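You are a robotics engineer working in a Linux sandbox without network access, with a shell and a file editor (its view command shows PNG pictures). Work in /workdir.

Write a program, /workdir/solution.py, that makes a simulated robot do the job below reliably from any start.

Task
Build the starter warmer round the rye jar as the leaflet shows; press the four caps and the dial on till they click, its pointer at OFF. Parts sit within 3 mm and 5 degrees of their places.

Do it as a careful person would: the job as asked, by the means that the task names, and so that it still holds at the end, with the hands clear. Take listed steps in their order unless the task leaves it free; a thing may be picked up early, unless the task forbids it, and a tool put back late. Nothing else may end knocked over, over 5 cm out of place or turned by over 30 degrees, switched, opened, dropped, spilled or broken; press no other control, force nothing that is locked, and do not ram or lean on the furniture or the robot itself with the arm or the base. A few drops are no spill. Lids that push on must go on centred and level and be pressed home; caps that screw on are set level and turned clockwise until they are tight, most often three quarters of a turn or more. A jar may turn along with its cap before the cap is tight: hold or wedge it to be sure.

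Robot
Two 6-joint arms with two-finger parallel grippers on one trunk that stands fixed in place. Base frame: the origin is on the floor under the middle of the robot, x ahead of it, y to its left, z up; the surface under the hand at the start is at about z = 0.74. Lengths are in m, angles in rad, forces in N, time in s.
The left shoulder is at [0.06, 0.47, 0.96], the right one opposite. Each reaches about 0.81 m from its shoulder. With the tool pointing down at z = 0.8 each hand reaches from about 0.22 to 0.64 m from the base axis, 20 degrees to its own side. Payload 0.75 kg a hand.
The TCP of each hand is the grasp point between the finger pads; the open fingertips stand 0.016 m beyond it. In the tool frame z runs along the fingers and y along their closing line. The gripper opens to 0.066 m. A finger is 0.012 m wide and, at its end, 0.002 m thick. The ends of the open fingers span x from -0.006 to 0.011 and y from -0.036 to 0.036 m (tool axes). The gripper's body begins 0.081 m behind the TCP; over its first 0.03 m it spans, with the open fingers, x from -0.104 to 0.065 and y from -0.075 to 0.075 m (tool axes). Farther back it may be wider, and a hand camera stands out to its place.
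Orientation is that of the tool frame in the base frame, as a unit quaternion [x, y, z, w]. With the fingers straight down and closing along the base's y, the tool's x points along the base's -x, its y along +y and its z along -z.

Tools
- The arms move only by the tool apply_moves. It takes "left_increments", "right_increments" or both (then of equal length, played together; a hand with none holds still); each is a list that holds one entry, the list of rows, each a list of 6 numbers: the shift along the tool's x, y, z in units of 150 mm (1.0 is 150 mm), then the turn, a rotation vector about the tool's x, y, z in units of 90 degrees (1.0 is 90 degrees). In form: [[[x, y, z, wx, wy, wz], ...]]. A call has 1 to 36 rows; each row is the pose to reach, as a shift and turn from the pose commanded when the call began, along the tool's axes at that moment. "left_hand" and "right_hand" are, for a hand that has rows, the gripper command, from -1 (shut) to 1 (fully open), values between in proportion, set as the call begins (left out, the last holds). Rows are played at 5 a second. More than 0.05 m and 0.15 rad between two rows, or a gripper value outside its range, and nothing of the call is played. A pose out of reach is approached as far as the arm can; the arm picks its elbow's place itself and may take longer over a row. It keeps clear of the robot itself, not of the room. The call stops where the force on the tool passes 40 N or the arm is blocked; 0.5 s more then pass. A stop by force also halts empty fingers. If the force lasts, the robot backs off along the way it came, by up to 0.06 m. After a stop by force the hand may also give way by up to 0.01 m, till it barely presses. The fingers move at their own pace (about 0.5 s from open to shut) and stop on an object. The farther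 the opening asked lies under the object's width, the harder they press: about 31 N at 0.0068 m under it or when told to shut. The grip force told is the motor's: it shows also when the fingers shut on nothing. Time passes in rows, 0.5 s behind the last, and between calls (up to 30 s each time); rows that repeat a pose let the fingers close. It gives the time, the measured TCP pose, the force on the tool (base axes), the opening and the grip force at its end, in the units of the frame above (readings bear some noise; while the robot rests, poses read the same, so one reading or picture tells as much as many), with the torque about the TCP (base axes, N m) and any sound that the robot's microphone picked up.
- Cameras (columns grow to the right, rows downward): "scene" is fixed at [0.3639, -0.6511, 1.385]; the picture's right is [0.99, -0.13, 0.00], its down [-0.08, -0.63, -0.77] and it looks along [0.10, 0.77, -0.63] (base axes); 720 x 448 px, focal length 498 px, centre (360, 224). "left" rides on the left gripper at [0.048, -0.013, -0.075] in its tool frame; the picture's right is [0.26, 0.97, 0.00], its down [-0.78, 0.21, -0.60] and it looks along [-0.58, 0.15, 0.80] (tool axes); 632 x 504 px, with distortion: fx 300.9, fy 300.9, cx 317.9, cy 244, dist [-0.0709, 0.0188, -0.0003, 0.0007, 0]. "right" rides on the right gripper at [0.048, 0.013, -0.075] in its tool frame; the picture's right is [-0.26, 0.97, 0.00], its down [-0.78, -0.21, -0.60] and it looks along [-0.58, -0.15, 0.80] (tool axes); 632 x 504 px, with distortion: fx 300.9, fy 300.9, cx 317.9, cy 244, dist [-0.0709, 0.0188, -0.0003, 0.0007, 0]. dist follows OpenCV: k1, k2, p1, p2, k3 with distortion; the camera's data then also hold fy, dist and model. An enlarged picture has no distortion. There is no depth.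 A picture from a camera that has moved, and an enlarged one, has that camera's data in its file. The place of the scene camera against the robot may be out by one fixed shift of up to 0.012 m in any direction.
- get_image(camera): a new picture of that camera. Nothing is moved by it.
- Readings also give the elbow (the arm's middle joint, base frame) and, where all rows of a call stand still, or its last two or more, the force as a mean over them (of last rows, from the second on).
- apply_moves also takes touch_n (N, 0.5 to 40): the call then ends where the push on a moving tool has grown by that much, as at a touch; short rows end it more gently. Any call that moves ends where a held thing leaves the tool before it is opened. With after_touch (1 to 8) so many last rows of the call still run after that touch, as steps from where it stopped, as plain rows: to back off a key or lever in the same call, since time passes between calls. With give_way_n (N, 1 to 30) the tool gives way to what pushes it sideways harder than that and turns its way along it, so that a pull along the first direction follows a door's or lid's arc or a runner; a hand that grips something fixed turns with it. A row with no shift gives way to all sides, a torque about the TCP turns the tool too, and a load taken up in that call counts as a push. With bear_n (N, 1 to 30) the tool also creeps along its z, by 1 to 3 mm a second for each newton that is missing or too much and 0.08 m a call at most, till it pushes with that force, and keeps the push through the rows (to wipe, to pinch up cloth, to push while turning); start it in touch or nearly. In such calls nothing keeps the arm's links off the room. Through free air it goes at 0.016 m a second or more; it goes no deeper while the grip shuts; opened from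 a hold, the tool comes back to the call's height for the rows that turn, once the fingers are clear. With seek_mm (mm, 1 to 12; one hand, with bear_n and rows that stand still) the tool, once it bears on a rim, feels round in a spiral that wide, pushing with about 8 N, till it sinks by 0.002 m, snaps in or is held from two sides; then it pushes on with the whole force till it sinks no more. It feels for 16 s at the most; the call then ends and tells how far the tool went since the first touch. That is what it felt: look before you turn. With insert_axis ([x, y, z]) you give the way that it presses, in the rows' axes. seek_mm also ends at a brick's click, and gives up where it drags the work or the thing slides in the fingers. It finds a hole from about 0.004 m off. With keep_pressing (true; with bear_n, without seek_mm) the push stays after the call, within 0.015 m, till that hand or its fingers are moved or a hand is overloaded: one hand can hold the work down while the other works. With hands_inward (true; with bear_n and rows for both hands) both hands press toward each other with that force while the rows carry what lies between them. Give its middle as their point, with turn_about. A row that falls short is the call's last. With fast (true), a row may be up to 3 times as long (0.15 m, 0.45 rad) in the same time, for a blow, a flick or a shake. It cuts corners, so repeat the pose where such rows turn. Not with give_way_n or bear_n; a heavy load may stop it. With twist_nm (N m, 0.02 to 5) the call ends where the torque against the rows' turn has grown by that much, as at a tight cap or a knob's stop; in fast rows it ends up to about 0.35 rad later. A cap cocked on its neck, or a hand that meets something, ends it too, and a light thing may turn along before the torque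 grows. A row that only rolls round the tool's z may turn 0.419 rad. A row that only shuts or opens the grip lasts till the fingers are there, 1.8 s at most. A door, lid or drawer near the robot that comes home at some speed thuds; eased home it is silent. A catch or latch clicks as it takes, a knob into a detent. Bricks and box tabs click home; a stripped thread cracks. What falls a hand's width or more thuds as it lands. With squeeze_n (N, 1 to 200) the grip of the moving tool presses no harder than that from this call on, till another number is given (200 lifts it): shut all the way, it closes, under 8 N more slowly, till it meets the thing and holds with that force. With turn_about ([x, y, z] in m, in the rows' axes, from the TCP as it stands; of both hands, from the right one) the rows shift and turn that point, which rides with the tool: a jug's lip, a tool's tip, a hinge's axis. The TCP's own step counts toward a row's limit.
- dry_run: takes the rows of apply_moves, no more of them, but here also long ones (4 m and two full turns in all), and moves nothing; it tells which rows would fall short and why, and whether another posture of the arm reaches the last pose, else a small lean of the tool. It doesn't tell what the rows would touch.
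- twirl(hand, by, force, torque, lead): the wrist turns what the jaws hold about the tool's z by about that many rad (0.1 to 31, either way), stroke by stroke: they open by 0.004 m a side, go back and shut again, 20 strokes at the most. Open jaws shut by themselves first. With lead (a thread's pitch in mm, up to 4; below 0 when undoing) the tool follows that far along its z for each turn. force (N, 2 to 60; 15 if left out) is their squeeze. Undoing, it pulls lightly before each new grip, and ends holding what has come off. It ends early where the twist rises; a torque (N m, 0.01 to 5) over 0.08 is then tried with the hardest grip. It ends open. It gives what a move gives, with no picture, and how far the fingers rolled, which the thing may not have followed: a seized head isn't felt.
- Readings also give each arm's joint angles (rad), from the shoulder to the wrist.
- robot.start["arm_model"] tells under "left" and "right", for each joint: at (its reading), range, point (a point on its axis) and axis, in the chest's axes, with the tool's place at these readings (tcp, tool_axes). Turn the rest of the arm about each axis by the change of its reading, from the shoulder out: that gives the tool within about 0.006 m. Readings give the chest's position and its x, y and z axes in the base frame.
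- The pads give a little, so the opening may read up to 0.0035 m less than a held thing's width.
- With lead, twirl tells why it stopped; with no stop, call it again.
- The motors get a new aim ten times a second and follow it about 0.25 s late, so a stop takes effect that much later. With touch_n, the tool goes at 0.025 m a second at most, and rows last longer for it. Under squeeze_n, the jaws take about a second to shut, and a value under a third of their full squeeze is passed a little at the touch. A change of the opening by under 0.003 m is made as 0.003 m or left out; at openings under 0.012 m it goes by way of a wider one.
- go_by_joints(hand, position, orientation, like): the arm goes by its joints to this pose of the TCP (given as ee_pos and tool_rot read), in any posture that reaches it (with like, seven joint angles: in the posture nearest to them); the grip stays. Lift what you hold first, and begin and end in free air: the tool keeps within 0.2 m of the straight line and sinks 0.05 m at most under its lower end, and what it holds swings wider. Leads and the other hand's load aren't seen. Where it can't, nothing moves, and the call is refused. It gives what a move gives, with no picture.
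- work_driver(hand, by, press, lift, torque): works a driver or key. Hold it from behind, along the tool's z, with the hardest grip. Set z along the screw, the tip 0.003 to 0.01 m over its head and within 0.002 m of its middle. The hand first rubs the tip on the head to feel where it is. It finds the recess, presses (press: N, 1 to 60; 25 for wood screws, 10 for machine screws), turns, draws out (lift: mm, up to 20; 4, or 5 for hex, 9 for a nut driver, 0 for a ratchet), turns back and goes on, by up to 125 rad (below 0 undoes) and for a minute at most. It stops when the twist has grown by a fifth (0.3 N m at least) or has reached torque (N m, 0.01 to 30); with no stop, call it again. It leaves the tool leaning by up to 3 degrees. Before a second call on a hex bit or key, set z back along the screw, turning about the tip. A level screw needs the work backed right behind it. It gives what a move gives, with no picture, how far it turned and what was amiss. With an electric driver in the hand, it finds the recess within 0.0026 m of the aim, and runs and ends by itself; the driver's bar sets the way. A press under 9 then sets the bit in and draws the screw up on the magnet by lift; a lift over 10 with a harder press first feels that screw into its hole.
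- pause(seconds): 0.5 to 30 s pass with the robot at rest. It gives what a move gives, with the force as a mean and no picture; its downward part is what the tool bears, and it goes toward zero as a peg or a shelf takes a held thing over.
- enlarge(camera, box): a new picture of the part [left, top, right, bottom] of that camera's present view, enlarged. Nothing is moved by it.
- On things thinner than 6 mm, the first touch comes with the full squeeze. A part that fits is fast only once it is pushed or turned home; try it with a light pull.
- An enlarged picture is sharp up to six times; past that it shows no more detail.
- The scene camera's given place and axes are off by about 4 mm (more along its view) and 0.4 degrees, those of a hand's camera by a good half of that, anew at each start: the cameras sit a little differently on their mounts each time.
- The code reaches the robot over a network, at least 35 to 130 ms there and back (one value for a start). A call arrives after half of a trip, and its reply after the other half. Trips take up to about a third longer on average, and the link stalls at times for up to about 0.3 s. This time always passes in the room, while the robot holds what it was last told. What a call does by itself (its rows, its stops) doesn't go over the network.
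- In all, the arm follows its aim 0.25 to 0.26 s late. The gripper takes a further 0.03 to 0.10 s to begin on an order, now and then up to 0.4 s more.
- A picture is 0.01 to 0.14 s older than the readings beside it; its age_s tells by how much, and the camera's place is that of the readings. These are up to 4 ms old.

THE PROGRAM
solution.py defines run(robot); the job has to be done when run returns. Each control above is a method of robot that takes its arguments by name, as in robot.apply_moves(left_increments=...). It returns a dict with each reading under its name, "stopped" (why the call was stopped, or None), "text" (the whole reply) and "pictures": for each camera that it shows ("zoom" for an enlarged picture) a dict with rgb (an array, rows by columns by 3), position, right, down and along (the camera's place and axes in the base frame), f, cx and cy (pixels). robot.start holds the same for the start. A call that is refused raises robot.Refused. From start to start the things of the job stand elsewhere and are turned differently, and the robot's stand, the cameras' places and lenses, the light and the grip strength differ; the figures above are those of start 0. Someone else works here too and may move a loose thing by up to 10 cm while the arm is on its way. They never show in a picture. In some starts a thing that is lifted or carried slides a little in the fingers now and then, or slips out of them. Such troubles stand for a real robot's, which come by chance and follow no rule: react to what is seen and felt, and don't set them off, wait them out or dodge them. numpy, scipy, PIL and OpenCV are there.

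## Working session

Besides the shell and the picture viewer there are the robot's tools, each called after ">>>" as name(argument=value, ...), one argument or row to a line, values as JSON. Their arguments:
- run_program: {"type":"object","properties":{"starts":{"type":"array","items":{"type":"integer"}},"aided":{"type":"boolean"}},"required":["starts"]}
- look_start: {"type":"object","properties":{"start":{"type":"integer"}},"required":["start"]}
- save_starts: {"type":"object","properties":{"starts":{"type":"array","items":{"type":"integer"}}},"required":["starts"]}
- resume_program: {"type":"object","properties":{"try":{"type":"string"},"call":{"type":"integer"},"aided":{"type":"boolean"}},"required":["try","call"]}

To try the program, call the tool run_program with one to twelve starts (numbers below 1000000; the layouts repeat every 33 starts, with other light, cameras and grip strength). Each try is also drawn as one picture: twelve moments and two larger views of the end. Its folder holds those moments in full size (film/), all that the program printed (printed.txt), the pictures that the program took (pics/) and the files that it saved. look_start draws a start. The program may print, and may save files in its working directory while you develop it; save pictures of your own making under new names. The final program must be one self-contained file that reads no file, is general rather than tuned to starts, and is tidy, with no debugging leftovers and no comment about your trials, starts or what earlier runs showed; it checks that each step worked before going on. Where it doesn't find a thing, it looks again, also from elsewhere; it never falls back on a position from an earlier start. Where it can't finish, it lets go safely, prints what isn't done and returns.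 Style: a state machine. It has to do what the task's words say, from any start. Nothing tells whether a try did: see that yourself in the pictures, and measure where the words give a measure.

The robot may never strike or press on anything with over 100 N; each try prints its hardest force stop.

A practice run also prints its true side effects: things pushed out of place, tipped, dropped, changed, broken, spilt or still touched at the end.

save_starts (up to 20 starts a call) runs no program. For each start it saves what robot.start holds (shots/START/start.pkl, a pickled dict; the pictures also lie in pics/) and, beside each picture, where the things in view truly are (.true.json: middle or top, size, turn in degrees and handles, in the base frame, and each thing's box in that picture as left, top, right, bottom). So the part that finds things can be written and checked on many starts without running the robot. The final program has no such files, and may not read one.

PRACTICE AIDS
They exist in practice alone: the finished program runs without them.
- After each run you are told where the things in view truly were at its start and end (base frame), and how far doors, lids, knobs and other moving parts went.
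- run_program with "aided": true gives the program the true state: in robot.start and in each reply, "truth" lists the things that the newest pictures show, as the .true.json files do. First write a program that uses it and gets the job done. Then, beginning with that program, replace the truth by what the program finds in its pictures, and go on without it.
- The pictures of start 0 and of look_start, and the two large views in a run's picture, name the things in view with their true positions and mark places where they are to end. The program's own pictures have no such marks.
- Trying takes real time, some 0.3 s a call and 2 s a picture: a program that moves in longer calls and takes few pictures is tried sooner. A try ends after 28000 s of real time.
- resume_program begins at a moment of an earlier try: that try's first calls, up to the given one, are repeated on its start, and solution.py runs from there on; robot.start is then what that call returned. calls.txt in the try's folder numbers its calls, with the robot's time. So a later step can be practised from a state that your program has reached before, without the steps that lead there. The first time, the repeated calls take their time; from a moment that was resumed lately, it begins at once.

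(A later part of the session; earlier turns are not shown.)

```bash
cd /workdir && cat src/g_hands.py src/h_job.py; cat build.py dev.py exp/r_job.py
```

```text
# ---------------------------------------------------------------- handling

# Where a part is aimed, in millimetres off its seat, at each try to get it in.
TRIES = ((0, 0), (0, 0), (2, 0), (-1, 1.7), (-1, -1.7))


class Hands:
    """Picks parts up and puts them down, each time guided by the hand's own camera."""

    def __init__(self, bench):
        self.bench, self.robot = bench, bench.robot

    # ---- looking from close by

    def sight(self, arm, thing, reaches=COARSE):
        """Measures a thing that stands free; returns its pose as this posture of the arm shows it."""
        bench = self.bench
        view = bench.picture(arm, np.vstack([solid.corners for solid in thing.bodies()]), 0.015)
        found = fit([view], thing.outline, thing.frame, [0.005, 0.005, 0.0015, 0.004, 0.004, 0.05], reaches, bench.screens(thing))
        self.robot.note("sight", thing.name, untwist(inverse(thing.frame) @ found.frame) * 1e3, round(found.support, 2), found.count)
        if found.support < 0.45 or found.count < 12:
            raise Lost(thing, "is not where it was")
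        thing.move(level(found.frame, thing.frame[2, 3]))
        return level(found.frame, found.frame[2, 3])

    def sight_load(self, arm, view):
        """Measures how the part lies in the fingers, in which it may have slid down."""
        part, fingers = arm.load, view.fingers
        if not arm.has_hold():
            raise Setback(f"the {part.name} is no longer between the fingers")
        view.fingers = [] if part.racked else fingers
        outline, fits = joined((part.outline, inverse(arm.hold), ())), []
        for slide in (0, 0.004, 0.008, 0.013):
            fits.append(fit([view], outline, raised(view.tool, -slide), [0.003, 0.0015, 0.003, part.swing / 2, part.swing, 0.03], FINE))
            if fits[0].support > 0.8:
                break
        view.fingers = fingers
        found = max(fits, key=lambda found: found.support + 0.1 * (found is fits[0]))
        self.robot.note("hold", untwist(inverse(view.tool) @ found.frame) * 1e3, round(found.support, 2), found.count)
        if found.support > 0.35:
            arm.hold = arm.hold @ inverse(found.frame) @ view.tool
        part.frame = view.tool @ inverse(arm.hold)

    def sight_assembly(self, view, without):
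        """Measures the base by itself and its posts, or by the top frame; returns its pose as this picture shows it."""
        bench, base = self.bench, self.bench.base
        riders = [part for part in base.riders if part is not without]
        marks = [part for part in riders if isinstance(part, Frame)] or [base] + [part for part in riders if isinstance(part, Post)]
        inward = inverse(base.frame)
        outline = joined(*[(mark.outline, inward @ mark.frame, [solid.at(inward) for solid in bench.screens(mark)]) for mark in marks])
        found = fit([view], outline, base.frame, [0.002, 0.002, 0.0015, 0.003, 0.003, 0.008], COARSE[1:])
        self.robot.note("base", untwist(inverse(base.frame) @ found.frame) * 1e3, round(found.support, 2), found.count)
        if found.support < 0.35 and found.sought > 50:
            raise Lost(base, "is not where it was")
        if found.count < 25:
            return base.frame
        base.move(level(found.frame, BASE_TOP))
        return found.frame

    # ---- taking

    def grasp(self, arm, part, hold):
        """Shuts the fingers on a part, looking at it on the way down and once more before they close."""
        self.bench.travel(arm, arm.solve(part.frame @ standing_off(type(part), hold)), part.opening())
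        seen = self.sight(arm, part)
        arm.shift(seen @ standing_off(type(part), hold) @ flat(z=0.006))
        arm.shift(seen @ hold @ flat(z=-0.014), stride=0.01)
        if arm.glide(seen @ hold, np.zeros(3), gate=0.007) > 0.003:
            raise Lost(part, "is in the way of the fingers")
        astray = untwist(inverse(self.sight(arm, part, FINE) @ hold) @ arm.tool)
        if np.hypot(*astray[:2]) > 0.004:
            raise Setback(f"the fingers are not round the middle of the {part.name}")
        arm.grip(0)
        self.robot.note("grip", astray * 1e3, arm.opening * 1e3)
        if abs(arm.opening - part.width + 0.001) > 0.004 or arm.opening < 0.0007:
            raise Lost(part, "is not between the fingers")
        arm.load, arm.hold = part, hold @ twist(astray * [1, 0, 1, 0, 1, 0])

    def lift(self, arm, height):
        """Takes the held part straight up, and out of what it stood in."""
        arm.shift(raised(arm.tool, height), stride=0.008)
        self.bench.lifted(arm.load)

    def let_go(self, arm):
        part = arm.load
        arm.grip(part.opening())
        arm.load = None
        arm.shift(arm.tool @ inverse(arm.hold) @ standing_off(type(part), arm.hold), stride=0.01)

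    def withdraw(self, arm):
        """Draws an empty hand back from among the things."""
        if clearance(arm.bulk(arm.joints, hand_balls(WIDEST)), self.bench.obstacles()) < 0.015:
            arm.grip(min(arm.opening + 0.008, WIDEST))
            path = [arm.drawn_in(arm.tool @ flat(z=-back)) for back in np.arange(1, 7) * 0.01]
            arm.pursue([joints for joints in path if joints is not None] or [arm.joints])

    # ---- putting

    def lower(self, arm, target, rise, past=0.002):
        """Eases the held part down to a pose, the last of the way inside something; returns how far it falls short."""
        return arm.glide(raised(target, -past) @ arm.hold, inverse(arm.hold)[:3, 3], gate=rise + past + 0.001) - past

    def set_down(self, arm, target):
        """Stands the held part on the table or in its rack, and lets go."""
        part, rise = arm.load, (RACK_TOP - RACK_FLOOR) * arm.load.racked
        self.bench.travel(arm, arm.solve(raised(target, rise + HOVER) @ arm.hold))
        self.sight_load(arm, self.bench.picture(arm))
        for offset in TRIES:
            arm.shift(raised(target, rise + 0.009) @ arm.hold, stride=0.006)
            if self.lower(arm, target @ flat(*np.multiply(offset, MM)), rise) < 0.005:
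                part.frame = level(arm.tool @ inverse(arm.hold), part.floor)
                return self.let_go(arm)
        raise Setback(f"the {part.name} does not go down")

    def insert(self, arm, seat, place):
        """Carries the held part over its seat and lowers it in, feeling for the way where it lands on a rim."""
        part, bench = arm.load, self.bench
        enough = seat.rise - 0.004 if part.clicks else 0.003
        bench.travel(arm, arm.solve(raised(bench.base.frame @ place, seat.rise + HOVER) @ arm.hold))
        for offset in (None,) + TRIES:
            view = bench.picture(arm)
            self.sight_load(arm, view)
            target = self.sight_assembly(view, part) @ place
            if offset:
                short = self.lower(arm, target @ flat(*np.multiply(offset, MM)), seat.rise)
                for _ in range(2):
                    if short > enough and seat.rise and not arm.clicked:
                        arm.seek()
                        short = (arm.tool @ inverse(arm.hold))[2, 3] - target[2, 3]
                        self.robot.note("seek", untwist(inverse(target) @ arm.tool @ inverse(arm.hold)) * 1e3)
                        if short > seat.rise - 0.002:
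                            break
                self.robot.note("down", short * 1e3, arm.force)
                if short < enough or arm.clicked:
                    part.frame = bench.base.frame @ place
                    return
                arm.shift(raised(arm.tool, seat.rise + 0.004 - min(short, seat.rise)), stride=0.008)
            arm.shift(raised(target, seat.rise + 0.009) @ arm.hold, stride=0.005)
        raise Setback(f"the {part.name} does not go into its place")

    def press(self, arm):
        """Presses the held part home; tells whether it clicked."""
        if not arm.clicked:
            arm.bear(10, 16, 22, 28)
        arm.grip(None)
        return arm.clicked

    def misfit(self, arm, seat):
        """Measures a part that has been let go; returns its shift and turn from its seat."""
        part, bench = seat.part, self.bench
        place = inverse(bench.base.frame) @ part.frame
        base = self.sight_assembly(bench.picture(arm), part)
        view = bench.picture(arm, np.vstack([solid.corners for solid in part.bodies()]), 0.015)
        spread = [0.004, 0.004, 0.003] + [0.03 if part.radius > 0.05 else 0.004] * 2 + [0.2]
        found = fit([view], part.outline, part.turned(base @ place, [view]), spread, COARSE[1:], bench.screens(part))
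        error = untwist(level(inverse(base @ seat.place) @ found.frame, (inverse(base @ seat.place) @ found.frame)[2, 3]))
        error[3], error[5] = lean_of(found.frame), wrap(error[5], seat.period) if seat.period else 0
        self.robot.note("check", error * 1e3, round(found.support, 2), found.count)
        if found.support < 0.35:
            raise Lost(part, "is not in its place")
        part.frame = bench.base.frame @ level(inverse(base) @ found.frame, (inverse(base) @ found.frame)[2, 3])
        return error

    # ---- dragging

    def drag(self, drag):
        """Slides the base, or a rack, over the table leg by leg; the hand turns as the base is seen to turn."""
        arm, thing, bench = drag.arm, drag.thing, self.bench
        self.grasp(arm, drag.handle, drag.hold)
        inward = inverse(thing.frame) @ drag.handle.frame @ drag.hold
        pivot, astray = flat(*carry(inward, [0, 0, FINGERTIP - drag.handle.bite])), 0.0
        for step in drag.path:
            arm.shift(step @ pivot @ flat(yaw=astray) @ inverse(pivot) @ inward, stride=0.006, touching=True)
            thing.move(level(arm.tool @ inverse(inward), thing.floor))
            if thing is bench.base:
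                view = bench.picture(arm)
                guesses = [thing.frame @ pivot @ flat(yaw=yaw) @ inverse(pivot) for yaw in (0, -0.08, 0.08)]
                found = max((fit([view], Base.outline, guess, [0.005, 0.005, 0.002, 0.01, 0.01, 0.1], COARSE) for guess in guesses),
                            key=lambda found: found.count)
                if found.support > 0.5:
                    thing.move(level(found.frame, BASE_TOP))
                    astray = wrap(yaw_of(thing.frame) - yaw_of(step))
                    astray -= np.clip(2 * astray, -0.06, 0.06)
                self.robot.note("drag", untwist(inverse(step) @ thing.frame) * 1e3, round(found.support, 2), arm.force, arm.opening * 1e3)
            if not arm.has_hold() or abs(astray) > 0.2:
                raise Lost(thing, "does not follow the hand")
        self.let_go(arm)


# ---------------------------------------------------------------- the job

MOST_SETBACKS = 14
MOST_DRAGS = 6
EASY = 4.0  # the cost up to which a direct way is taken without a thought of handing the part on


class Job:
    """The state machine. Each state does one thing and returns the next state."""

    def __init__(self, robot):
        self.robot, self.bench = robot, Bench(robot)
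        self.hands, self.steps = Hands(self.bench), leaflet_steps()
        self.seat = self.plan = None  # the seat being filled, and the way being taken
        self.origin = None  # where the part in the hand came from: its pose and what it stood in
        self.drags, self.stuck = 0, []  # how many drags there were, and the parts not to be put aside any more
        self.trouble, self.setbacks = None, 0

    def run(self, state):
        while state:
            self.robot.state(self, state)
            try:
                state = state()
            except (Setback, self.robot.Refused) as trouble:
                print(f"Setback: {trouble}.")
                self.trouble, self.setbacks = trouble, self.setbacks + 1
                state = self.recover if self.setbacks <= MOST_SETBACKS else self.finish

    def seats(self):
        return [seat for step in self.steps for seat in step]

    # ---- getting ready

    def calibrate(self):
        self.bench.search_base()
        self.bench.calibrate(len(BASE_POSTURES))
        return self.survey

    def survey(self):
        """Finds all things; while some are missing, it looks from further places."""
        bench, views = self.bench, []
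        for shift in ((0, 0), (0.06, 0.07), (-0.05, -0.08)):
            for arm in bench.arms:
                new = bench.overview(arm, np.add(SURVEY_SPOTS[arm.name], shift))
                bench.learn_wood(arm, new)
                views += new
            missing = bench.take_stock(views)
            if not missing:
                return self.arrange
        raise Setback("not found: " + ", ".join(missing))

    def arrange(self):
        """Step 1: stands the racks and the base where the hands can work, with what is in the way put aside."""
        bench, self.seat = self.bench, None
        for thing in bench.all(PostRack) + bench.all(PaneRack) + [bench.base]:
            self.plan = self.drags < MOST_DRAGS and plan_drag(bench, thing, self.stuck)
            if self.plan and not self.plan.in_the_way:
                return self.drag
            if self.plan:
                part, path = self.plan.in_the_way[0], self.plan.path
                swept = [solid.at(step) for step in path for solid in thing.solids]
                self.plan = plan_aside(bench, part, swept, path[-1] if thing is bench.base else bench.base.frame)
                self.stuck += [] if self.plan else [part]
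                return self.pick if self.plan else self.arrange
        return self.clear

    def drag(self):
        self.drags += 1
        self.hands.drag(self.plan)
        return self.arrange

    def clear(self):
        """Moves away what the walls would shut in, and measures the base anew if it has moved."""
        bench = self.bench
        if apart(bench.base.frame, bench.stands[-1]) > 0.01:
            bench.calibrate(4)
        for part in bench.all((Frame, Cap, Lid)):
            if part not in self.stuck and apart(part.frame, bench.base.frame) < 0.2 and shut_in(bench, part):
                self.plan = plan_aside(bench, part, [], bench.base.frame)
                self.stuck.append(part)
                if self.plan:
                    return self.pick
        return self.choose

    # ---- one part after the other

    def choose(self):
        """Takes up the leaflet's next step: its farthest seat first, with the part that is easiest to bring."""
        bench = self.bench
        step = next((step for step in self.steps if not all(seat.done for seat in step)), None)
        if step is None:
            return self.finish
        seats = sorted((seat for seat in step if not seat.done),
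                       key=lambda seat: (not seat.part, -reaches(bench, (bench.base.frame @ seat.place)[:, 3])[0]))
        for seat in seats:
            parts = [seat.part] if seat.part else [part for part in bench.all(seat.kind) if part not in bench.base.riders]
            self.seat, self.plan = seat, best_plan(bench, parts, seat.targets(bench.base.frame), seat)
            if not (seat.kind.racked or seat.part or self.plan and self.plan.cost < EASY):
                relay = plan_relay(bench, parts, seat, self.plan.cost - 2 if self.plan else np.inf)
                if relay:
                    self.seat, self.plan = None, relay
            if self.plan:
                return self.reseat if seat.part else self.pick
        self.seat, self.plan = None, plan_access(bench, parts)
        if self.plan:
            return self.pick
        raise Setback(f"no {step[0].kind.name} can be brought to its place")

    def pick(self):
        arm, part = self.plan.arm, self.plan.part
        self.hands.grasp(arm, part, self.plan.hold)
        self.origin = part.frame, self.bench.carrier(part)
        self.hands.lift(arm, part.lift)
        return self.insert if self.seat else self.put_aside

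    def put_aside(self):
        self.hands.set_down(self.plan.arm, self.plan.target)
        return self.choose if self.bench.base.riders else self.arrange

    def insert(self):
        arm, seat, base = self.plan.arm, self.seat, self.bench.base
        turn = yaw_of(inverse(base.frame @ seat.place) @ self.plan.target)
        arm.clicked = False
        self.hands.insert(arm, seat, seat.place @ flat(yaw=turn - (wrap(turn, seat.period) if seat.period else 0)))
        seat.part = arm.load
        base.riders.append(seat.part)
        return self.press if seat.kind.clicks else self.release

    def press(self):
        self.seat.clicked = self.hands.press(self.plan.arm)
        return self.release

    def release(self):
        self.hands.let_go(self.plan.arm)
        return self.check

    def check(self):
        arm, seat = self.plan.arm, self.seat
        x, y, z, lean, _, turn = self.hands.misfit(arm, seat)
        if seat.kind.clicks and not seat.clicked:
            raise Setback(f"the {seat.kind.name} has not clicked")
        if np.hypot(x, y) > 0.0025 or z > 0.003 or lean > 3.5 * DEG or abs(turn) > 3 * DEG:
            raise Setback(f"the {seat.kind.name} does not sit right")
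        seat.done = True
        seat.part.frame = self.bench.base.frame @ seat.place @ flat(yaw=yaw_of(inverse(self.bench.base.frame @ seat.place) @ seat.part.frame))
        return self.choose

    def reseat(self):
        """Takes hold of a part that does not sit right: to turn and press it, or to lift it and put it in anew."""
        arm, seat, part = self.plan.arm, self.seat, self.seat.part
        self.hands.grasp(arm, part, self.plan.hold)
        arm.clicked = seat.clicked
        if not part.clicks or not seat.clicked and apart(part.frame, self.bench.base.frame @ seat.place) > 0.0025:
            seat.part = None
            self.hands.lift(arm, seat.rise + 0.008)
            return self.insert
        if seat.period:
            turn = yaw_of(inverse(part.frame) @ self.bench.base.frame @ seat.place)
            arm.shift(arm.tool @ inverse(arm.hold) @ flat(yaw=turn) @ arm.hold)
        return self.press

    # ---- when something has gone wrong, and at the end

    def free_hands(self):
        """Puts back what a hand holds and draws both hands clear; returns a part that has slipped out, if any."""
        bench, fallen = self.bench, None
        for arm in bench.arms:
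            part = arm.load
            if part and not arm.has_hold():
                fallen, arm.load = part, None
                part.frame = level(arm.tool @ inverse(arm.hold), part.floor)
                bench.lifted(part)
            elif part and (part is bench.base or bench.carrier(part)):
                self.hands.let_go(arm)
            elif part:
                self.hands.set_down(arm, self.origin[0])
                if self.origin[1]:
                    self.origin[1].riders.append(part)
            self.hands.withdraw(arm)
        return fallen

    def recover(self):
        bench = self.bench
        lost = self.free_hands() or getattr(self.trouble, "thing", None)
        if not bench.clutter:
            return self.calibrate
        if lost:
            for seat in self.seats():
                if seat.part is lost:
                    seat.part, seat.done = None, False
                    bench.lifted(lost)
            bench.relocate(bench.carrier(lost) or lost)
        return self.choose if bench.base.riders else self.arrange

    def finish(self):
        """Leaves the hands empty and clear, and tells what is not done."""
        for action in [self.free_hands] + [lambda arm=arm: self.bench.park(arm) for arm in self.bench.arms]:
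            try:
                action()
            except (Setback, self.robot.Refused) as trouble:
                print(f"While clearing the hands: {trouble}.")
        left = [seat.kind.name for seat in self.seats() if not seat.done]
        print("Not done: " + ", ".join(left) + "." if left else "The warmer is built.")


def run(robot):
    job = Job(robot)
    job.run(job.calibrate)
import sys,glob
src=''.join(open(f).read() for f in sorted(glob.glob('/workdir/src/*.py')))
if sys.argv[1]!='final':
    src+=open('/workdir/dev.py').read()+'\n'+open(sys.argv[1]).read()
open('/workdir/solution.py','w').write(src)
compile(src,'solution.py','exec'); print(len(src.split('\n')),'lines')


# ================================================================ development harness
import sys, pickle as _pk, time as _tm, os as _os, traceback as _tb
class _Lost(Lost):
    def __init__(s,*a): Exception.__init__(s,*a)
class Logged:
    def __init__(s, robot):
        s._r = robot; s.start = robot.start; s.Refused = robot.Refused; s.log = []; s.truth = robot.start.get('truth'); s.offset = 0; s.scene = robot.start.get('pictures', {}).get('scene')
        s.log.append(('start', {}, s._slim(robot.start), 0))
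    def _slim(s, r):
        d = {a: b for a, b in r.items() if a != 'pictures'}
        d['pictures'] = {c: {a: b for a, b in p.items() if a != 'rgb'} for c, p in r.get('pictures', {}).items()}
        return d
    def __getattr__(s, name):
        if name.startswith('_'): raise AttributeError(name)
        def call(**k):
            t = _tm.time()
            try: r = getattr(s._r, name)(**k)
            except s.Refused as e:
                s.log.append((name, k, {'refused': str(e)}, 0)); print('REFUSED', e); raise
            s.log.append((name, k, s._slim(r), _tm.time() - t))
            if r.get('truth'): s.truth = r['truth']
            extra = [l for l in r['text'].split('\n') if not l.startswith(('time_s', 'left_', 'right_', 'chest', 'left joints', 'right joints', 'taken')) and 'of its own' not in l]
            if extra: print('   [%d %.1fs]' % (s.offset + len(s.log) - 1, r.get('time_s', 0)), ' | '.join(extra)[:400])
            return r
        return call
    def note(s, *a):
        if a[0] == 'glide':
            s.trail = getattr(s, '_trail', []); s._trail = s.trail + ['%.1f,%.1f,%.0f/%.0f' % (*a[1], a[2][2])]; return
        if getattr(s, '_trail', None): print('   glide', ' '.join(s._trail)); s._trail = []
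        print('  ', *[np.round(x, 1) if isinstance(x, (np.ndarray, np.floating)) else x for x in a])
    def spy(s, p, half=0.09):
        c = s.scene
        v = View(c); u = v.pixels(np.array(p)); h = half * v.focal / np.linalg.norm(np.array(p) - v.eye)
        s.enlarge(camera='scene', box=[int(x) for x in np.clip([u[0] - h * 1.6, u[1] - h, u[0] + h * 1.6, u[1] + h], 0, [720, 448, 720, 448])])
    def mark(s, state, label):
        n = s.offset + len(s.log) - 1
        class P(_pk.Pickler):
            def persistent_id(_, o):
                if o is s: return ('robot',)
                if isinstance(o, type) and globals().get(o.__name__) is o and o.__module__ == __name__: return ('class', o.__name__)
        P(open('ck_%d.pkl' % n, 'wb')).dump((state, n, s.scene))
        print('@%d %.0fs %s' % (n, max(l[2].get('time_s', 0) for l in s.log[-4:]), label))
    def state(s, job, state):
        n = state.__name__
        if n in ('arrange', 'choose', 'recover'): s.mark((job, n), n)
        if n == 'drag':
            p = job.plan; print(n, p.thing.name, p.arm.name, 'tilt %.0f' % (np.arcsin(-p.hold[2, 0]) / DEG), p.thing.frame[:2, 3].round(3), '->', p.path[-1][:2, 3].round(3), '%.0f' % (wrap(yaw_of(p.path[-1]) - yaw_of(p.thing.frame)) / DEG))
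        if n in ('pick', 'reseat'):
            p = job.plan; print(n, p.part.name, p.arm.name, 'tilt %.0f cost %.1f' % (np.arcsin(-p.hold[2, 0]) / DEG, p.cost), p.part.frame[:2, 3].round(3), '->', p.target[:2, 3].round(3), '%.0f' % (wrap(yaw_of(p.target) - yaw_of(p.part.frame)) / DEG))
        if n == 'recover': s.troubles = getattr(s, '_troubles', []); s._troubles = s.troubles + ['@%d %s' % (s.offset + len(s.log) - 1, job.trouble)]
        if n == 'recover' and len(s._troubles) > LIMIT: raise EOFError
    def restore(s):
        if s.start['time_s'] < 1: return None
        class U(_pk.Unpickler):
            def persistent_load(_, p): return s if p[0] == 'robot' else _Lost if p[1]=='Lost' else globals()[p[1]]
        state, s.offset, s.scene = U(open(open('/workdir/resume.txt').read().strip(), 'rb')).load()
        return state
    def save(s):
        _pk.dump(s.log, open('log.pkl', 'wb'))
def run(robot):
    robot = Logged(robot)
    np.set_printoptions(precision=4, suppress=True, linewidth=200)
    try: dev_run(robot)
    except Exception: print('\n'.join(l for l in _tb.format_exc().split('\n') if '~~' not in l and '^^' not in l)[-900:])
    finally:
        robot.save(); sys.stdout.write('#' * 0)

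LIMIT=4
def dev_run(robot):
    # the long log goes to a file; only setbacks and the end are printed
    import builtins
    out=open('trace.txt','w');real=builtins.print
    def both(*a,**k):
        real(*a,**k,file=out,flush=True)
        t=' '.join(map(str,a))
        if t.startswith(('Setback','Not done','The warmer','While','Traceback','REFUSED')) or 'Error' in t or 'thud' in t: real('@%d'%(robot.offset+len(robot.log)-1),t[-500:] if 'Error' in t else t[:130])
    globals()['print']=both
    job,name=robot.restore() or (Job(robot),'calibrate')
    try: job.run(getattr(job,name))
    except EOFError: pass
```

```bash
cd /workdir && rm -f resume.txt; python3 build.py exp/r_job.py; free -m
```

```text
2128 lines
               total        used        free      shared  buff/cache   available
Mem:            3984         349        3567          13         290        3634
Swap:              0           0           0
```

>>> run_program(
  starts=[0,1,2,4,5,9],
)

```text
start 0: the program ran to its end; ended at 984 s after 844 calls; force stops 0; side effects: none; picture: runs/024_start0/film.png
truly, at the start (base frame, m): warmer base middle [0.378, 0.064, 0.762], turned 93.0 degrees; heat plate middle [0.338, 0.223, 0.746], turned -98.0 degrees; rye starter jar middle [0.548, -0.014, 0.778], turned 30.0 degrees; corner post middle [0.446, 0.35, 0.813], turned -90.0 degrees; warmer pane middle [0.432, 0.239, 0.794], turned -94.0 degrees; corner post middle [0.496, 0.35, 0.813], turned -90.0 degrees; warmer pane middle [0.477, 0.236, 0.794], turned -94.0 degrees; corner post middle [0.546, 0.35, 0.813], turned -90.0 degrees; warmer pane middle [0.522, 0.233, 0.794], turned -94.0 degrees; corner post middle [0.596, 0.35, 0.813], turned -90.0 degrees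; warmer pane middle [0.567, 0.23, 0.794], turned -94.0 degrees; top frame middle [0.449, -0.206, 0.744], turned 148.0 degrees; warmer lid middle [0.606, -0.122, 0.755], turned 71.0 degrees; post cap middle [0.293, -0.072, 0.746], turned -91.0 degrees; post cap middle [0.334, -0.049, 0.746], turned -169.0 degrees; post cap middle [0.333, -0.093, 0.746], turned -34.0 degrees
truly, at the end (base frame, m): warmer base middle [0.378, 0.064, 0.762], turned 93.0 degrees; heat plate middle [0.35, 0.063, 0.779], turned -126.0 degrees; rye starter jar middle [0.352, 0.061, 0.823], turned 46.0 degrees; corner post middle [0.297, 0.11, 0.818], turned -177.0 degrees; warmer pane middle [0.353, 0.013, 0.821], turned -177.0 degrees; corner post middle [0.397, 0.116, 0.818], turned -177.0 degrees; warmer pane middle [0.399, 0.066, 0.821], turned 93.0 degrees; corner post middle [0.302, 0.01, 0.818], turned -177.0 degrees; warmer pane middle [0.3, 0.061, 0.821], turned -87.0 degrees; corner post middle [0.402, 0.016, 0.818], turned -177.0 degrees; warmer pane middle [0.348, 0.113, 0.821], turned -177.0 degrees; top frame middle [0.35, 0.063, 0.873], turned 93.0 degrees; warmer lid middle [0.349, 0.063, 0.886], turned 93.0 degrees; post cap middle [0.297, 0.11, 0.884], turned -165.0 degrees; post cap middle [0.397, 0.116, 0.884], turned 132.0 degrees; post cap middle [0.402, 0.016, 0.884], turned 13.0 degrees
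@59 Setback: the dial is not where it was.
@175 Setback: the jar does not sit right.
@844 The warmer is built.

start 1: the program ran to its end; ended at 321 s after 202 calls; force stops 0; side effects: none; picture: runs/024_start1/film.png
truly, at the start (base frame, m): warmer base middle [0.434, -0.01, 0.762], turned -90.0 degrees; heat plate middle [0.591, 0.023, 0.746], turned -12.0 degrees; rye starter jar middle [0.507, -0.191, 0.778], turned -102.0 degrees; corner post middle [0.434, 0.305, 0.813], turned -88.0 degrees; warmer pane middle [0.453, 0.164, 0.794], turned -79.0 degrees; corner post middle [0.484, 0.307, 0.813], turned -88.0 degrees; warmer pane middle [0.497, 0.173, 0.794], turned -79.0 degrees; corner post middle [0.534, 0.309, 0.813], turned -88.0 degrees; warmer pane middle [0.541, 0.181, 0.794], turned -79.0 degrees; corner post middle [0.584, 0.311, 0.813], turned -88.0 degrees; warmer pane middle [0.585, 0.19, 0.794], turned -79.0 degrees; top frame middle [0.383, -0.219, 0.744], turned 107.0 degrees; warmer lid middle [0.684, -0.251, 0.755], turned 108.0 degrees; post cap middle [0.275, -0.132, 0.746], turned 72.0 degrees; post cap middle [0.257, -0.171, 0.746], turned 26.0 degrees; post cap middle [0.379, -0.342, 0.746], turned 61.0 degrees
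truly, at the end (base frame, m): warmer base middle [0.344, 0.076, 0.762], turned -173.0 degrees; heat plate middle [0.611, 0.005, 0.746], turned -8.0 degrees; rye starter jar middle [0.507, -0.191, 0.778], turned -102.0 degrees; corner post middle [0.434, 0.305, 0.813], turned -88.0 degrees; warmer pane middle [0.439, 0.179, 0.794], turned -76.0 degrees; warmer pane middle [0.484, 0.187, 0.794], turned -77.0 degrees; corner post middle [0.534, 0.309, 0.813], turned -88.0 degrees; warmer pane middle [0.528, 0.198, 0.794], turned -77.0 degrees; corner post middle [0.584, 0.311, 0.813], turned -88.0 degrees; warmer pane middle [0.572, 0.208, 0.794], turned -77.0 degrees; top frame middle [0.383, -0.219, 0.744], turned 107.0 degrees; warmer lid middle [0.684, -0.251, 0.755], turned 108.0 degrees; post cap middle [0.275, -0.132, 0.746], turned 72.0 degrees; post cap middle [0.257, -0.171, 0.746], turned 26.0 degrees; post cap middle [0.379, -0.342, 0.746], turned 61.0 degrees; post cap middle [0.257, -0.293, 0.746], turned -157.0 degrees
@194 Setback: the left arm was stopped: stopped in row 2 (left hand): the held thing left the tool; the commanded pose is now the measu
@202 Setback: no heat plate can be brought to its place.
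@202 Setback: no heat plate can be brought to its place.
@202 Setback: no heat plate can be brought to its place.
@202 Setback: no heat plate can be brought to its place.

start 2: the program ran to its end; ended at 1118 s after 908 calls; force stops 0; side effects: none; picture: runs/024_start2/film.png
truly, at the start (base frame, m): warmer base middle [0.475, -0.015, 0.762], turned 175.0 degrees; heat plate middle [0.328, 0.247, 0.746], turned 86.0 degrees; rye starter jar middle [0.604, -0.098, 0.778], turned 1.0 degrees; corner post middle [0.438, 0.354, 0.813], turned -86.0 degrees; warmer pane middle [0.492, 0.173, 0.794], turned -64.0 degrees; corner post middle [0.488, 0.357, 0.813], turned -86.0 degrees; warmer pane middle [0.533, 0.193, 0.794], turned -64.0 degrees; corner post middle [0.538, 0.361, 0.813], turned -86.0 degrees; warmer pane middle [0.573, 0.212, 0.794], turned -64.0 degrees; corner post middle [0.588, 0.364, 0.813], turned -86.0 degrees; warmer pane middle [0.614, 0.232, 0.794], turned -64.0 degrees; top frame middle [0.455, -0.25, 0.744], turned -73.0 degrees; warmer lid middle [0.648, -0.249, 0.755], turned 11.0 degrees; post cap middle [0.347, -0.012, 0.746], turned -98.0 degrees; post cap middle [0.3, -0.116, 0.746], turned -23.0 degrees; post cap middle [0.369, -0.146, 0.746], turned -155.0 degrees
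truly, at the end (base frame, m): warmer base middle [0.37, 0.055, 0.762], turned 102.0 degrees; heat plate middle [0.342, 0.049, 0.779], turned 68.0 degrees; rye starter jar middle [0.346, 0.053, 0.823], turned 28.0 degrees; corner post middle [0.283, 0.088, 0.818], turned -168.0 degrees; warmer pane middle [0.352, 0.0, 0.821], turned -168.0 degrees; corner post middle [0.381, 0.109, 0.818], turned -168.0 degrees; warmer pane middle [0.391, 0.059, 0.821], turned -78.0 degrees; corner post middle [0.304, -0.01, 0.818], turned -168.0 degrees; warmer pane middle [0.293, 0.039, 0.821], turned -78.0 degrees; corner post middle [0.402, 0.011, 0.818], turned -168.0 degrees; warmer pane middle [0.332, 0.098, 0.821], turned 12.0 degrees; top frame middle [0.342, 0.05, 0.873], turned -78.0 degrees; warmer lid middle [0.341, 0.05, 0.886], turned 12.0 degrees; post cap middle [0.283, 0.088, 0.884], turned 29.0 degrees; post cap middle [0.381, 0.109, 0.884], turned -80.0 degrees; post cap middle [0.402, 0.011, 0.884], turned -98.0 degrees
@489 Setback: the pane is not where it was.
@567 Setback: the pane is not where it was.
@631 Setback: the pane is not where it was.
@908 The warmer is built.

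start 4: the program ran to its end; ended at 1143 s after 937 calls; force stops 0; side effects: none; picture: runs/024_start4/film.png
truly, at the start (base frame, m): warmer base middle [0.402, -0.031, 0.762], turned -98.0 degrees; heat plate middle [0.276, 0.116, 0.746], turned -115.0 degrees; rye starter jar middle [0.561, -0.334, 0.778], turned -60.0 degrees; corner post middle [0.284, 0.308, 0.813], turned -101.0 degrees; warmer pane middle [0.46, 0.177, 0.794], turned -102.0 degrees; corner post middle [0.333, 0.299, 0.813], turned -101.0 degrees; warmer pane middle [0.504, 0.167, 0.794], turned -102.0 degrees; corner post middle [0.382, 0.289, 0.813], turned -101.0 degrees; warmer pane middle [0.548, 0.158, 0.794], turned -102.0 degrees; corner post middle [0.431, 0.28, 0.813], turned -101.0 degrees; warmer pane middle [0.592, 0.149, 0.794], turned -102.0 degrees; top frame middle [0.392, -0.287, 0.744], turned 14.0 degrees; warmer lid middle [0.564, -0.219, 0.755], turned 145.0 degrees; post cap middle [0.248, -0.088, 0.746], turned 80.0 degrees; post cap middle [0.411, -0.165, 0.746], turned 154.0 degrees; post cap middle [0.289, -0.22, 0.746], turned -149.0 degrees
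truly, at the end (base frame, m): warmer base middle [0.315, 0.078, 0.762], turned -169.0 degrees; heat plate middle [0.32, 0.05, 0.779], turned -123.0 degrees; rye starter jar middle [0.321, 0.054, 0.823], turned -5.0 degrees; corner post middle [0.261, 0.09, 0.818], turned -169.0 degrees; warmer pane middle [0.33, 0.001, 0.821], turned -169.0 degrees; corner post middle [0.359, 0.109, 0.818], turned -169.0 degrees; warmer pane middle [0.369, 0.06, 0.821], turned -79.0 degrees; corner post middle [0.281, -0.008, 0.818], turned -169.0 degrees; warmer pane middle [0.272, 0.04, 0.821], turned -79.0 degrees; warmer pane middle [0.31, 0.099, 0.821], turned -169.0 degrees; top frame middle [0.32, 0.05, 0.873], turned -79.0 degrees; warmer lid middle [0.564, -0.219, 0.755], turned 145.0 degrees; post cap middle [0.359, 0.109, 0.884], turned -164.0 degrees; post cap middle [0.289, -0.22, 0.746], turned -149.0 degrees; post cap middle [0.281, -0.008, 0.884], turned 0.0 degrees; pane holder middle [0.498, 0.183, 0.752], turned -94.0 degrees
@92 Setback: the left arm was stopped: stopped in row 5 (left hand): the held thing left the tool; the commanded pose is now the measu
@852 Setback: the cap is in the way of the fingers.
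@897 Setback: the cap does not sit right.
@918 Setback: the cap does not sit right.
@937 Setback: the cap does not sit right.

start 5: the program ran to its end; ended at 776 s after 615 calls; force stops 1, the hardest at 50 N; side effects: none; picture: runs/024_start5/film.png
truly, at the start (base frame, m): warmer base middle [0.553, 0.032, 0.762], turned -95.0 degrees; heat plate middle [0.355, 0.027, 0.746], turned -158.0 degrees; rye starter jar middle [0.668, -0.113, 0.778], turned 150.0 degrees; corner post middle [0.507, 0.306, 0.813], turned -87.0 degrees; warmer pane middle [0.501, 0.189, 0.794], turned -88.0 degrees; corner post middle [0.557, 0.309, 0.813], turned -87.0 degrees; warmer pane middle [0.546, 0.191, 0.794], turned -88.0 degrees; corner post middle [0.607, 0.312, 0.813], turned -87.0 degrees; warmer pane middle [0.591, 0.193, 0.794], turned -88.0 degrees; corner post middle [0.656, 0.314, 0.813], turned -87.0 degrees; warmer pane middle [0.636, 0.195, 0.794], turned -88.0 degrees; top frame middle [0.537, -0.196, 0.744], turned -111.0 degrees; warmer lid middle [0.679, -0.217, 0.755], turned 7.0 degrees; post cap middle [0.416, -0.051, 0.746], turned -162.0 degrees; post cap middle [0.34, -0.096, 0.746], turned -99.0 degrees; post cap middle [0.352, -0.164, 0.746], turned -148.0 degrees
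truly, at the end (base frame, m): warmer base middle [0.391, 0.049, 0.762], turned 0.0 degrees; heat plate middle [0.391, 0.077, 0.779], turned 171.0 degrees; rye starter jar middle [0.391, 0.081, 0.823], turned -149.0 degrees; corner post middle [0.44, 0.128, 0.818], turned -89.0 degrees; warmer pane middle [0.418, -0.002, 0.818], turned -159.0 degrees; corner post middle [0.341, 0.027, 0.818], turned -180.0 degrees; warmer pane middle [0.518, 0.211, 0.794], turned -81.0 degrees; corner post middle [0.441, 0.028, 0.818], turned -180.0 degrees; warmer pane middle [0.562, 0.218, 0.794], turned -82.0 degrees; corner post middle [0.341, 0.127, 0.818], turned -180.0 degrees; warmer pane middle [0.607, 0.223, 0.794], turned -82.0 degrees; top frame middle [0.537, -0.196, 0.744], turned -111.0 degrees; warmer lid middle [0.679, -0.217, 0.755], turned 7.0 degrees; post cap middle [0.384, -0.223, 0.746], turned -162.0 degrees; post cap middle [0.34, -0.096, 0.746], turned -99.0 degrees; post cap middle [0.352, -0.164, 0.746], turned -148.0 degrees
@292 Setback: the dial has not clicked.
@461 Setback: the post is not where it was.
@611 Setback: the left arm was stopped: stopped in row 3 (left hand): the held thing left the tool; the commanded pose is now the measu
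@615 Setback: the pane is not where it was.
@615 Setback: the pane has fallen.

start 9: the program ran to its end; ended at 770 s after 576 calls; force stops 0; side effects: none; picture: runs/024_start9/film.png
truly, at the start (base frame, m): warmer base middle [0.473, 0.075, 0.762], turned -90.0 degrees; heat plate middle [0.38, 0.225, 0.746], turned -45.0 degrees; rye starter jar middle [0.575, -0.057, 0.778], turned 87.0 degrees; corner post middle [0.418, 0.366, 0.813], turned -89.0 degrees; warmer pane middle [0.53, 0.225, 0.794], turned -91.0 degrees; corner post middle [0.468, 0.366, 0.813], turned -89.0 degrees; warmer pane middle [0.575, 0.224, 0.794], turned -91.0 degrees; corner post middle [0.518, 0.367, 0.813], turned -89.0 degrees; warmer pane middle [0.62, 0.223, 0.794], turned -91.0 degrees; corner post middle [0.568, 0.367, 0.813], turned -89.0 degrees; warmer pane middle [0.665, 0.221, 0.794], turned -91.0 degrees; top frame middle [0.447, -0.107, 0.744], turned -74.0 degrees; warmer lid middle [0.641, -0.191, 0.755], turned -151.0 degrees; post cap middle [0.34, 0.031, 0.746], turned -134.0 degrees; post cap middle [0.326, -0.051, 0.746], turned 82.0 degrees; post cap middle [0.325, -0.234, 0.746], turned -15.0 degrees
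truly, at the end (base frame, m): warmer base middle [0.34, 0.025, 0.762], turned 2.0 degrees; heat plate middle [0.34, 0.053, 0.779], turned -57.0 degrees; rye starter jar middle [0.342, 0.057, 0.823], turned 105.0 degrees; corner post middle [0.287, 0.102, 0.818], turned -178.0 degrees; warmer pane middle [0.495, 0.23, 0.794], turned -81.0 degrees; corner post middle [0.387, 0.106, 0.818], turned -178.0 degrees; warmer pane middle [0.543, 0.236, 0.794], turned -80.0 degrees; corner post middle [0.291, 0.002, 0.818], turned -178.0 degrees; warmer pane middle [0.587, 0.243, 0.794], turned -81.0 degrees; corner post middle [0.391, 0.006, 0.818], turned -178.0 degrees; warmer pane middle [0.632, 0.25, 0.794], turned -81.0 degrees; top frame middle [0.469, -0.179, 0.744], turned -59.0 degrees; warmer lid middle [0.641, -0.191, 0.755], turned -151.0 degrees; post cap middle [0.304, 0.256, 0.746], turned -119.0 degrees; post cap middle [0.35, -0.127, 0.746], turned 68.0 degrees; post cap middle [0.325, -0.234, 0.746], turned -15.0 degrees
@316 Setback: the dial has not clicked.
@552 Setback: the pane is not where it was.
@560 Setback: the pane is not where it was.
@568 Setback: the pane is not where it was.
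@576 Setback: the pane is not where it was.
```

```bash
cd /workdir; cat lab.py | head -80; grep -v glide runs/024_start1/trace.txt | tail -42 | cut -c1-220
```

```text
"""offline helpers: exec(open('/workdir/lab.py').read())"""
import glob as _g, pickle, sys, json, time
for _f in sorted(_g.glob('/workdir/src/*.py')): exec(compile(open(_f).read(),_f,'exec'))
from PIL import Image, ImageDraw
np.set_printoptions(precision=3,suppress=True,linewidth=200)
def overlay(view,items,k=1,im=None):
    im=cv2.resize(view.rgb,None,fx=k,fy=k,interpolation=cv2.INTER_CUBIC) if im is None else im
    for pts,col in items:
        for u in view.pixels(np.asarray(pts).reshape(-1,3)):
            if np.all(abs(u)<5e3): cv2.circle(im,tuple(int(a) for a in np.round(((u+.5)*k-.5)*16)),16,col,-1,cv2.LINE_AA,4)
    return im
def wire(solid,n=12):
    h=ConvexHull(solid.corners);P=[]
    for i,s in enumerate(h.simplices):
        for j,nb in enumerate(h.neighbors[i]):
            if nb>i and abs(h.equations[i,:3]@h.equations[nb,:3])<.9999:
                a,b=solid.corners[np.delete(s,j)];P.append(a+np.linspace(0,1,n)[:,None]*(b-a))
    return np.vstack(P)
def tile(ims,out='/workdir/tmp/a.png',cols=3,labels=None):
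    h=max(i.shape[0] for i in ims);w=max(i.shape[1] for i in ims);M=np.zeros((h*((len(ims)+cols-1)//cols),w*cols,3),'u1')
    for k,i in enumerate(ims):
        i=np.ascontiguousarray(i if i.ndim==3 else np.dstack([i]*3)).clip(0,255).astype('u1')
        if labels: cv2.putText(i,str(labels[k]),(3,14),0,.45,(255,255,0),1,cv2.LINE_AA)
        M[k//cols*h:k//cols*h+i.shape[0],k%cols*w:k%cols*w+i.shape[1]]=i
    Image.fromarray(M).save(out)
class Replay:
    """plays back a logged run"""
    class Refused(Exception): pass
    def __init__(s,run):
        s.dir=f'/workdir/runs/{run}';s.log=pickle.load(open(s.dir+'/log.pkl','rb'));s.i=0
        files=sorted((f for f in _g.glob(s.dir+'/pics/*.png') if '/000_' not in f),key=lambda f:int(f.split('/')[-1].split('_')[0]))
        s.files={}
        idx=[i for i,l in enumerate(s.log) if i and l[2].get('pictures')]
        for i,f in zip(idx[::-1],files[::-1]): s.files[i]=f
        s.start=s.reply(0);s.truth=s.start.get('truth')
    def reply(s,i):
        r=dict(s.log[i][2])
        if 'refused' in r: raise s.Refused(r['refused'])
        r['pictures']={c:dict(p,rgb=np.array(Image.open(s.files[i] if i else f'{s.dir}/pics/000_{c}.png').convert('RGB'))) for c,p in r['pictures'].items() if i or _g.glob(f'{s.dir}/pics/000_{c}.png')}
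        return r
    def __getattr__(s,name):
        if name.startswith('_'): raise AttributeError(name)
        def call(**k):
            s.i+=1
            if s.i>=len(s.log) or s.log[s.i][0]!=name: raise EOFError(f'replay ends at {s.i}: {name}')
            return s.reply(s.i)
        return call
def truth(start):
    seen={}
    for c in('scene','left','right'):
        for t in json.load(open(f'/workdir/shots/{start}/pics/000_{c}.true.json'))['things']: seen[(t['name'],tuple(t['centre']))]=t
    return list(seen.values())
class Shot:
    def __init__(s,n): s.start=pickle.load(open(f'/workdir/shots/{n}/start.pkl','rb'))
def load_cal(run):
    r=Replay(run);c=pickle.load(open(r.dir+'/cal.pkl','rb'));b=Bench(r);b.base=Base(c['base'])
    if 'errors' not in c:
        b.sightings=[(b.left if s[0]=='left' else b.right,)+s[1:] for s in c['sight']];b.base[2,3]=BASE_TOP
        for a in b.arms:a.correct(np.r_[c['cal'][a.name][0],np.zeros(11)])
        b.calibrate();m=b.calibrate();print(run,np.sqrt((m**2).mean(1)).round(1),carry(b.base,[0,-.0285,0])-[t for t in c['truth'] if t['name']=='warmer base'][0]['centre'])
        c['errors']=[a.errors for a in b.arms];c['base']=b.base;pickle.dump(c,open(r.dir+'/cal.pkl','wb'))
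    for a,e in zip(b.arms,c['errors']):a.correct(e)
    return r,b,c
def views_of(r,b):
    """all hand views of a replay with their log index"""
    out=[]
    for i,l in enumerate(r.log):
        if 'left_ee_pos' in l[2]:
            for a in b.arms:a.read(l[2])
        elif l[0] in('get_image','enlarge') and l[1]['camera']!='scene':
            a=b.left if l[1]['camera']=='left' else b.right
            v=View(list(r.reply(i)['pictures'].values())[0],a);v.index=i;v.zoom=l[0]=='enlarge';out.append(v)
    return out
STARTS=(0,1,2,4,5,7,9,13,15,16,18,19)
def rectify(v,F,half,size=440,step=5,gamma=1,label=''):
    res=2*half/size;s=(np.arange(size)-size/2+.5)*res;X,Y=np.meshgrid(s,-s)
    im=sample(v.rgb,v.pixels(carry(F,np.stack([X,Y,0*X],-1))));im=(255*(im/255)**gamma).astype('u1');o=im.copy()
    for m in range(-int(half*1e3/step)*step,int(half*1e3)+1,step):
        u=int(round(size/2+m*1e-3/res-.5));cv2.line(o,(u,0),(u,size),(255,0,0));cv2.line(o,(0,size-1-u),(size,size-1-u),(255,0,0))
        cv2.putText(im,str(m),(u-6,size-3),0,.35,(0,0,255));cv2.putText(im,str(m),(0,size-u+3),0,.35,(0,0,255))
   drag [-8.5 14.1  0.   0.   0.  -9.9] 0.81 [ -0.6 -17.2   8.4] 9.6
   drag [-9.1 13.2  0.   0.   0.  -0.9] 0.81 [ -0.7 -15.9   6.8] 9.6
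   drag [-10.6  10.9   0.    0.    0.  -13.1] 0.86 [ -1.1 -14.1   1.6] 9.6
   drag [-11.7  10.    0.    0.    0.    1.1] 0.92 [ -2.  -16.8   4.9] 9.6
@119 198s arrange
@137 249s choose
pick dial left tilt -5 cost 0.4 [0.307 0.305] -> [0.302 0.132] -99
   sight dial [  -0.     1.4    1.3    0.2   -0.9 -292.7] 0.98 92
   sight dial [  0.1   0.3   0.2  -1.2  -0.6 -10.1] 0.95 89
   grip [-0.1 -0.7 -0.6  0.6  3.1 -7.3] 25.3
   hold [-0.1 -0.3  0.3  0.3 -8.3  4.8] 0.99 66
   base [-0.1 -0.4  0.  -0.7  0.1  0.1] 0.88 92
   hold [ 0.1  0.  -0.1 -0.5 -2.4  5.5] 0.99 66
   base [ 0.1  0.1 -0.2 -1.4 -0.4 -1.2] 0.85 83
   [168 284.3s] the left tool went since the first touch: [0.0003, 0.0005, -0.008] | stopped in row 1 (left hand): it sank and bears again, or is held from two sides; the commanded pose is now the measured one
   seek [  0.1   0.3   1.5   2.5 -11.9  -3.1]
   down 1.5 [-0.7  1.6 -0.5]
   bear 10 [ 2.6 -5.5 12.8] [-0.   0.1 -0.3]
   [171 288.0s] heard: snap
   bear 16 [ 4.1 -7.  15. ] [ 0.   1.  -1.4]
   base [ 0.   0.1  0.1 -1.5 -0.6 -0.2] 0.84 124
   check [-0.4  0.4  0.8  1.3  0.  -3.2] 0.95 89
@176 292s choose
pick heat plate left tilt 35 cost 3.1 [0.592 0.02 ] -> [ 0.256 -0.072] -90
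   sight heat plate [-5.1  2.1  1.6 -0.  -5.   1. ] 0.74 53
   sight heat plate [ 0.2 -0.1  0.8 -2.2 -5.8  0.1] 0.57 41
   grip [  0.7   0.1   0.5  12.8 -47.9 -10. ] 55.800000000000004
   [194 311.7s] stopped in row 2 (left hand): the held thing left the tool; the commanded pose is now the measured one
Setback: the left arm was stopped: stopped in row 2 (left hand): the held thing left the tool; the commanded pose is now the measured one.
@194 312s recover
@202 321s choose
Setback: no heat plate can be brought to its place.
@202 321s recover
@202 321s choose
Setback: no heat plate can be brought to its place.
@202 321s recover
@202 321s choose
Setback: no heat plate can be brought to its place.
@202 321s recover
@202 321s choose
Setback: no heat plate can be brought to its place.
@202 321s recover
```

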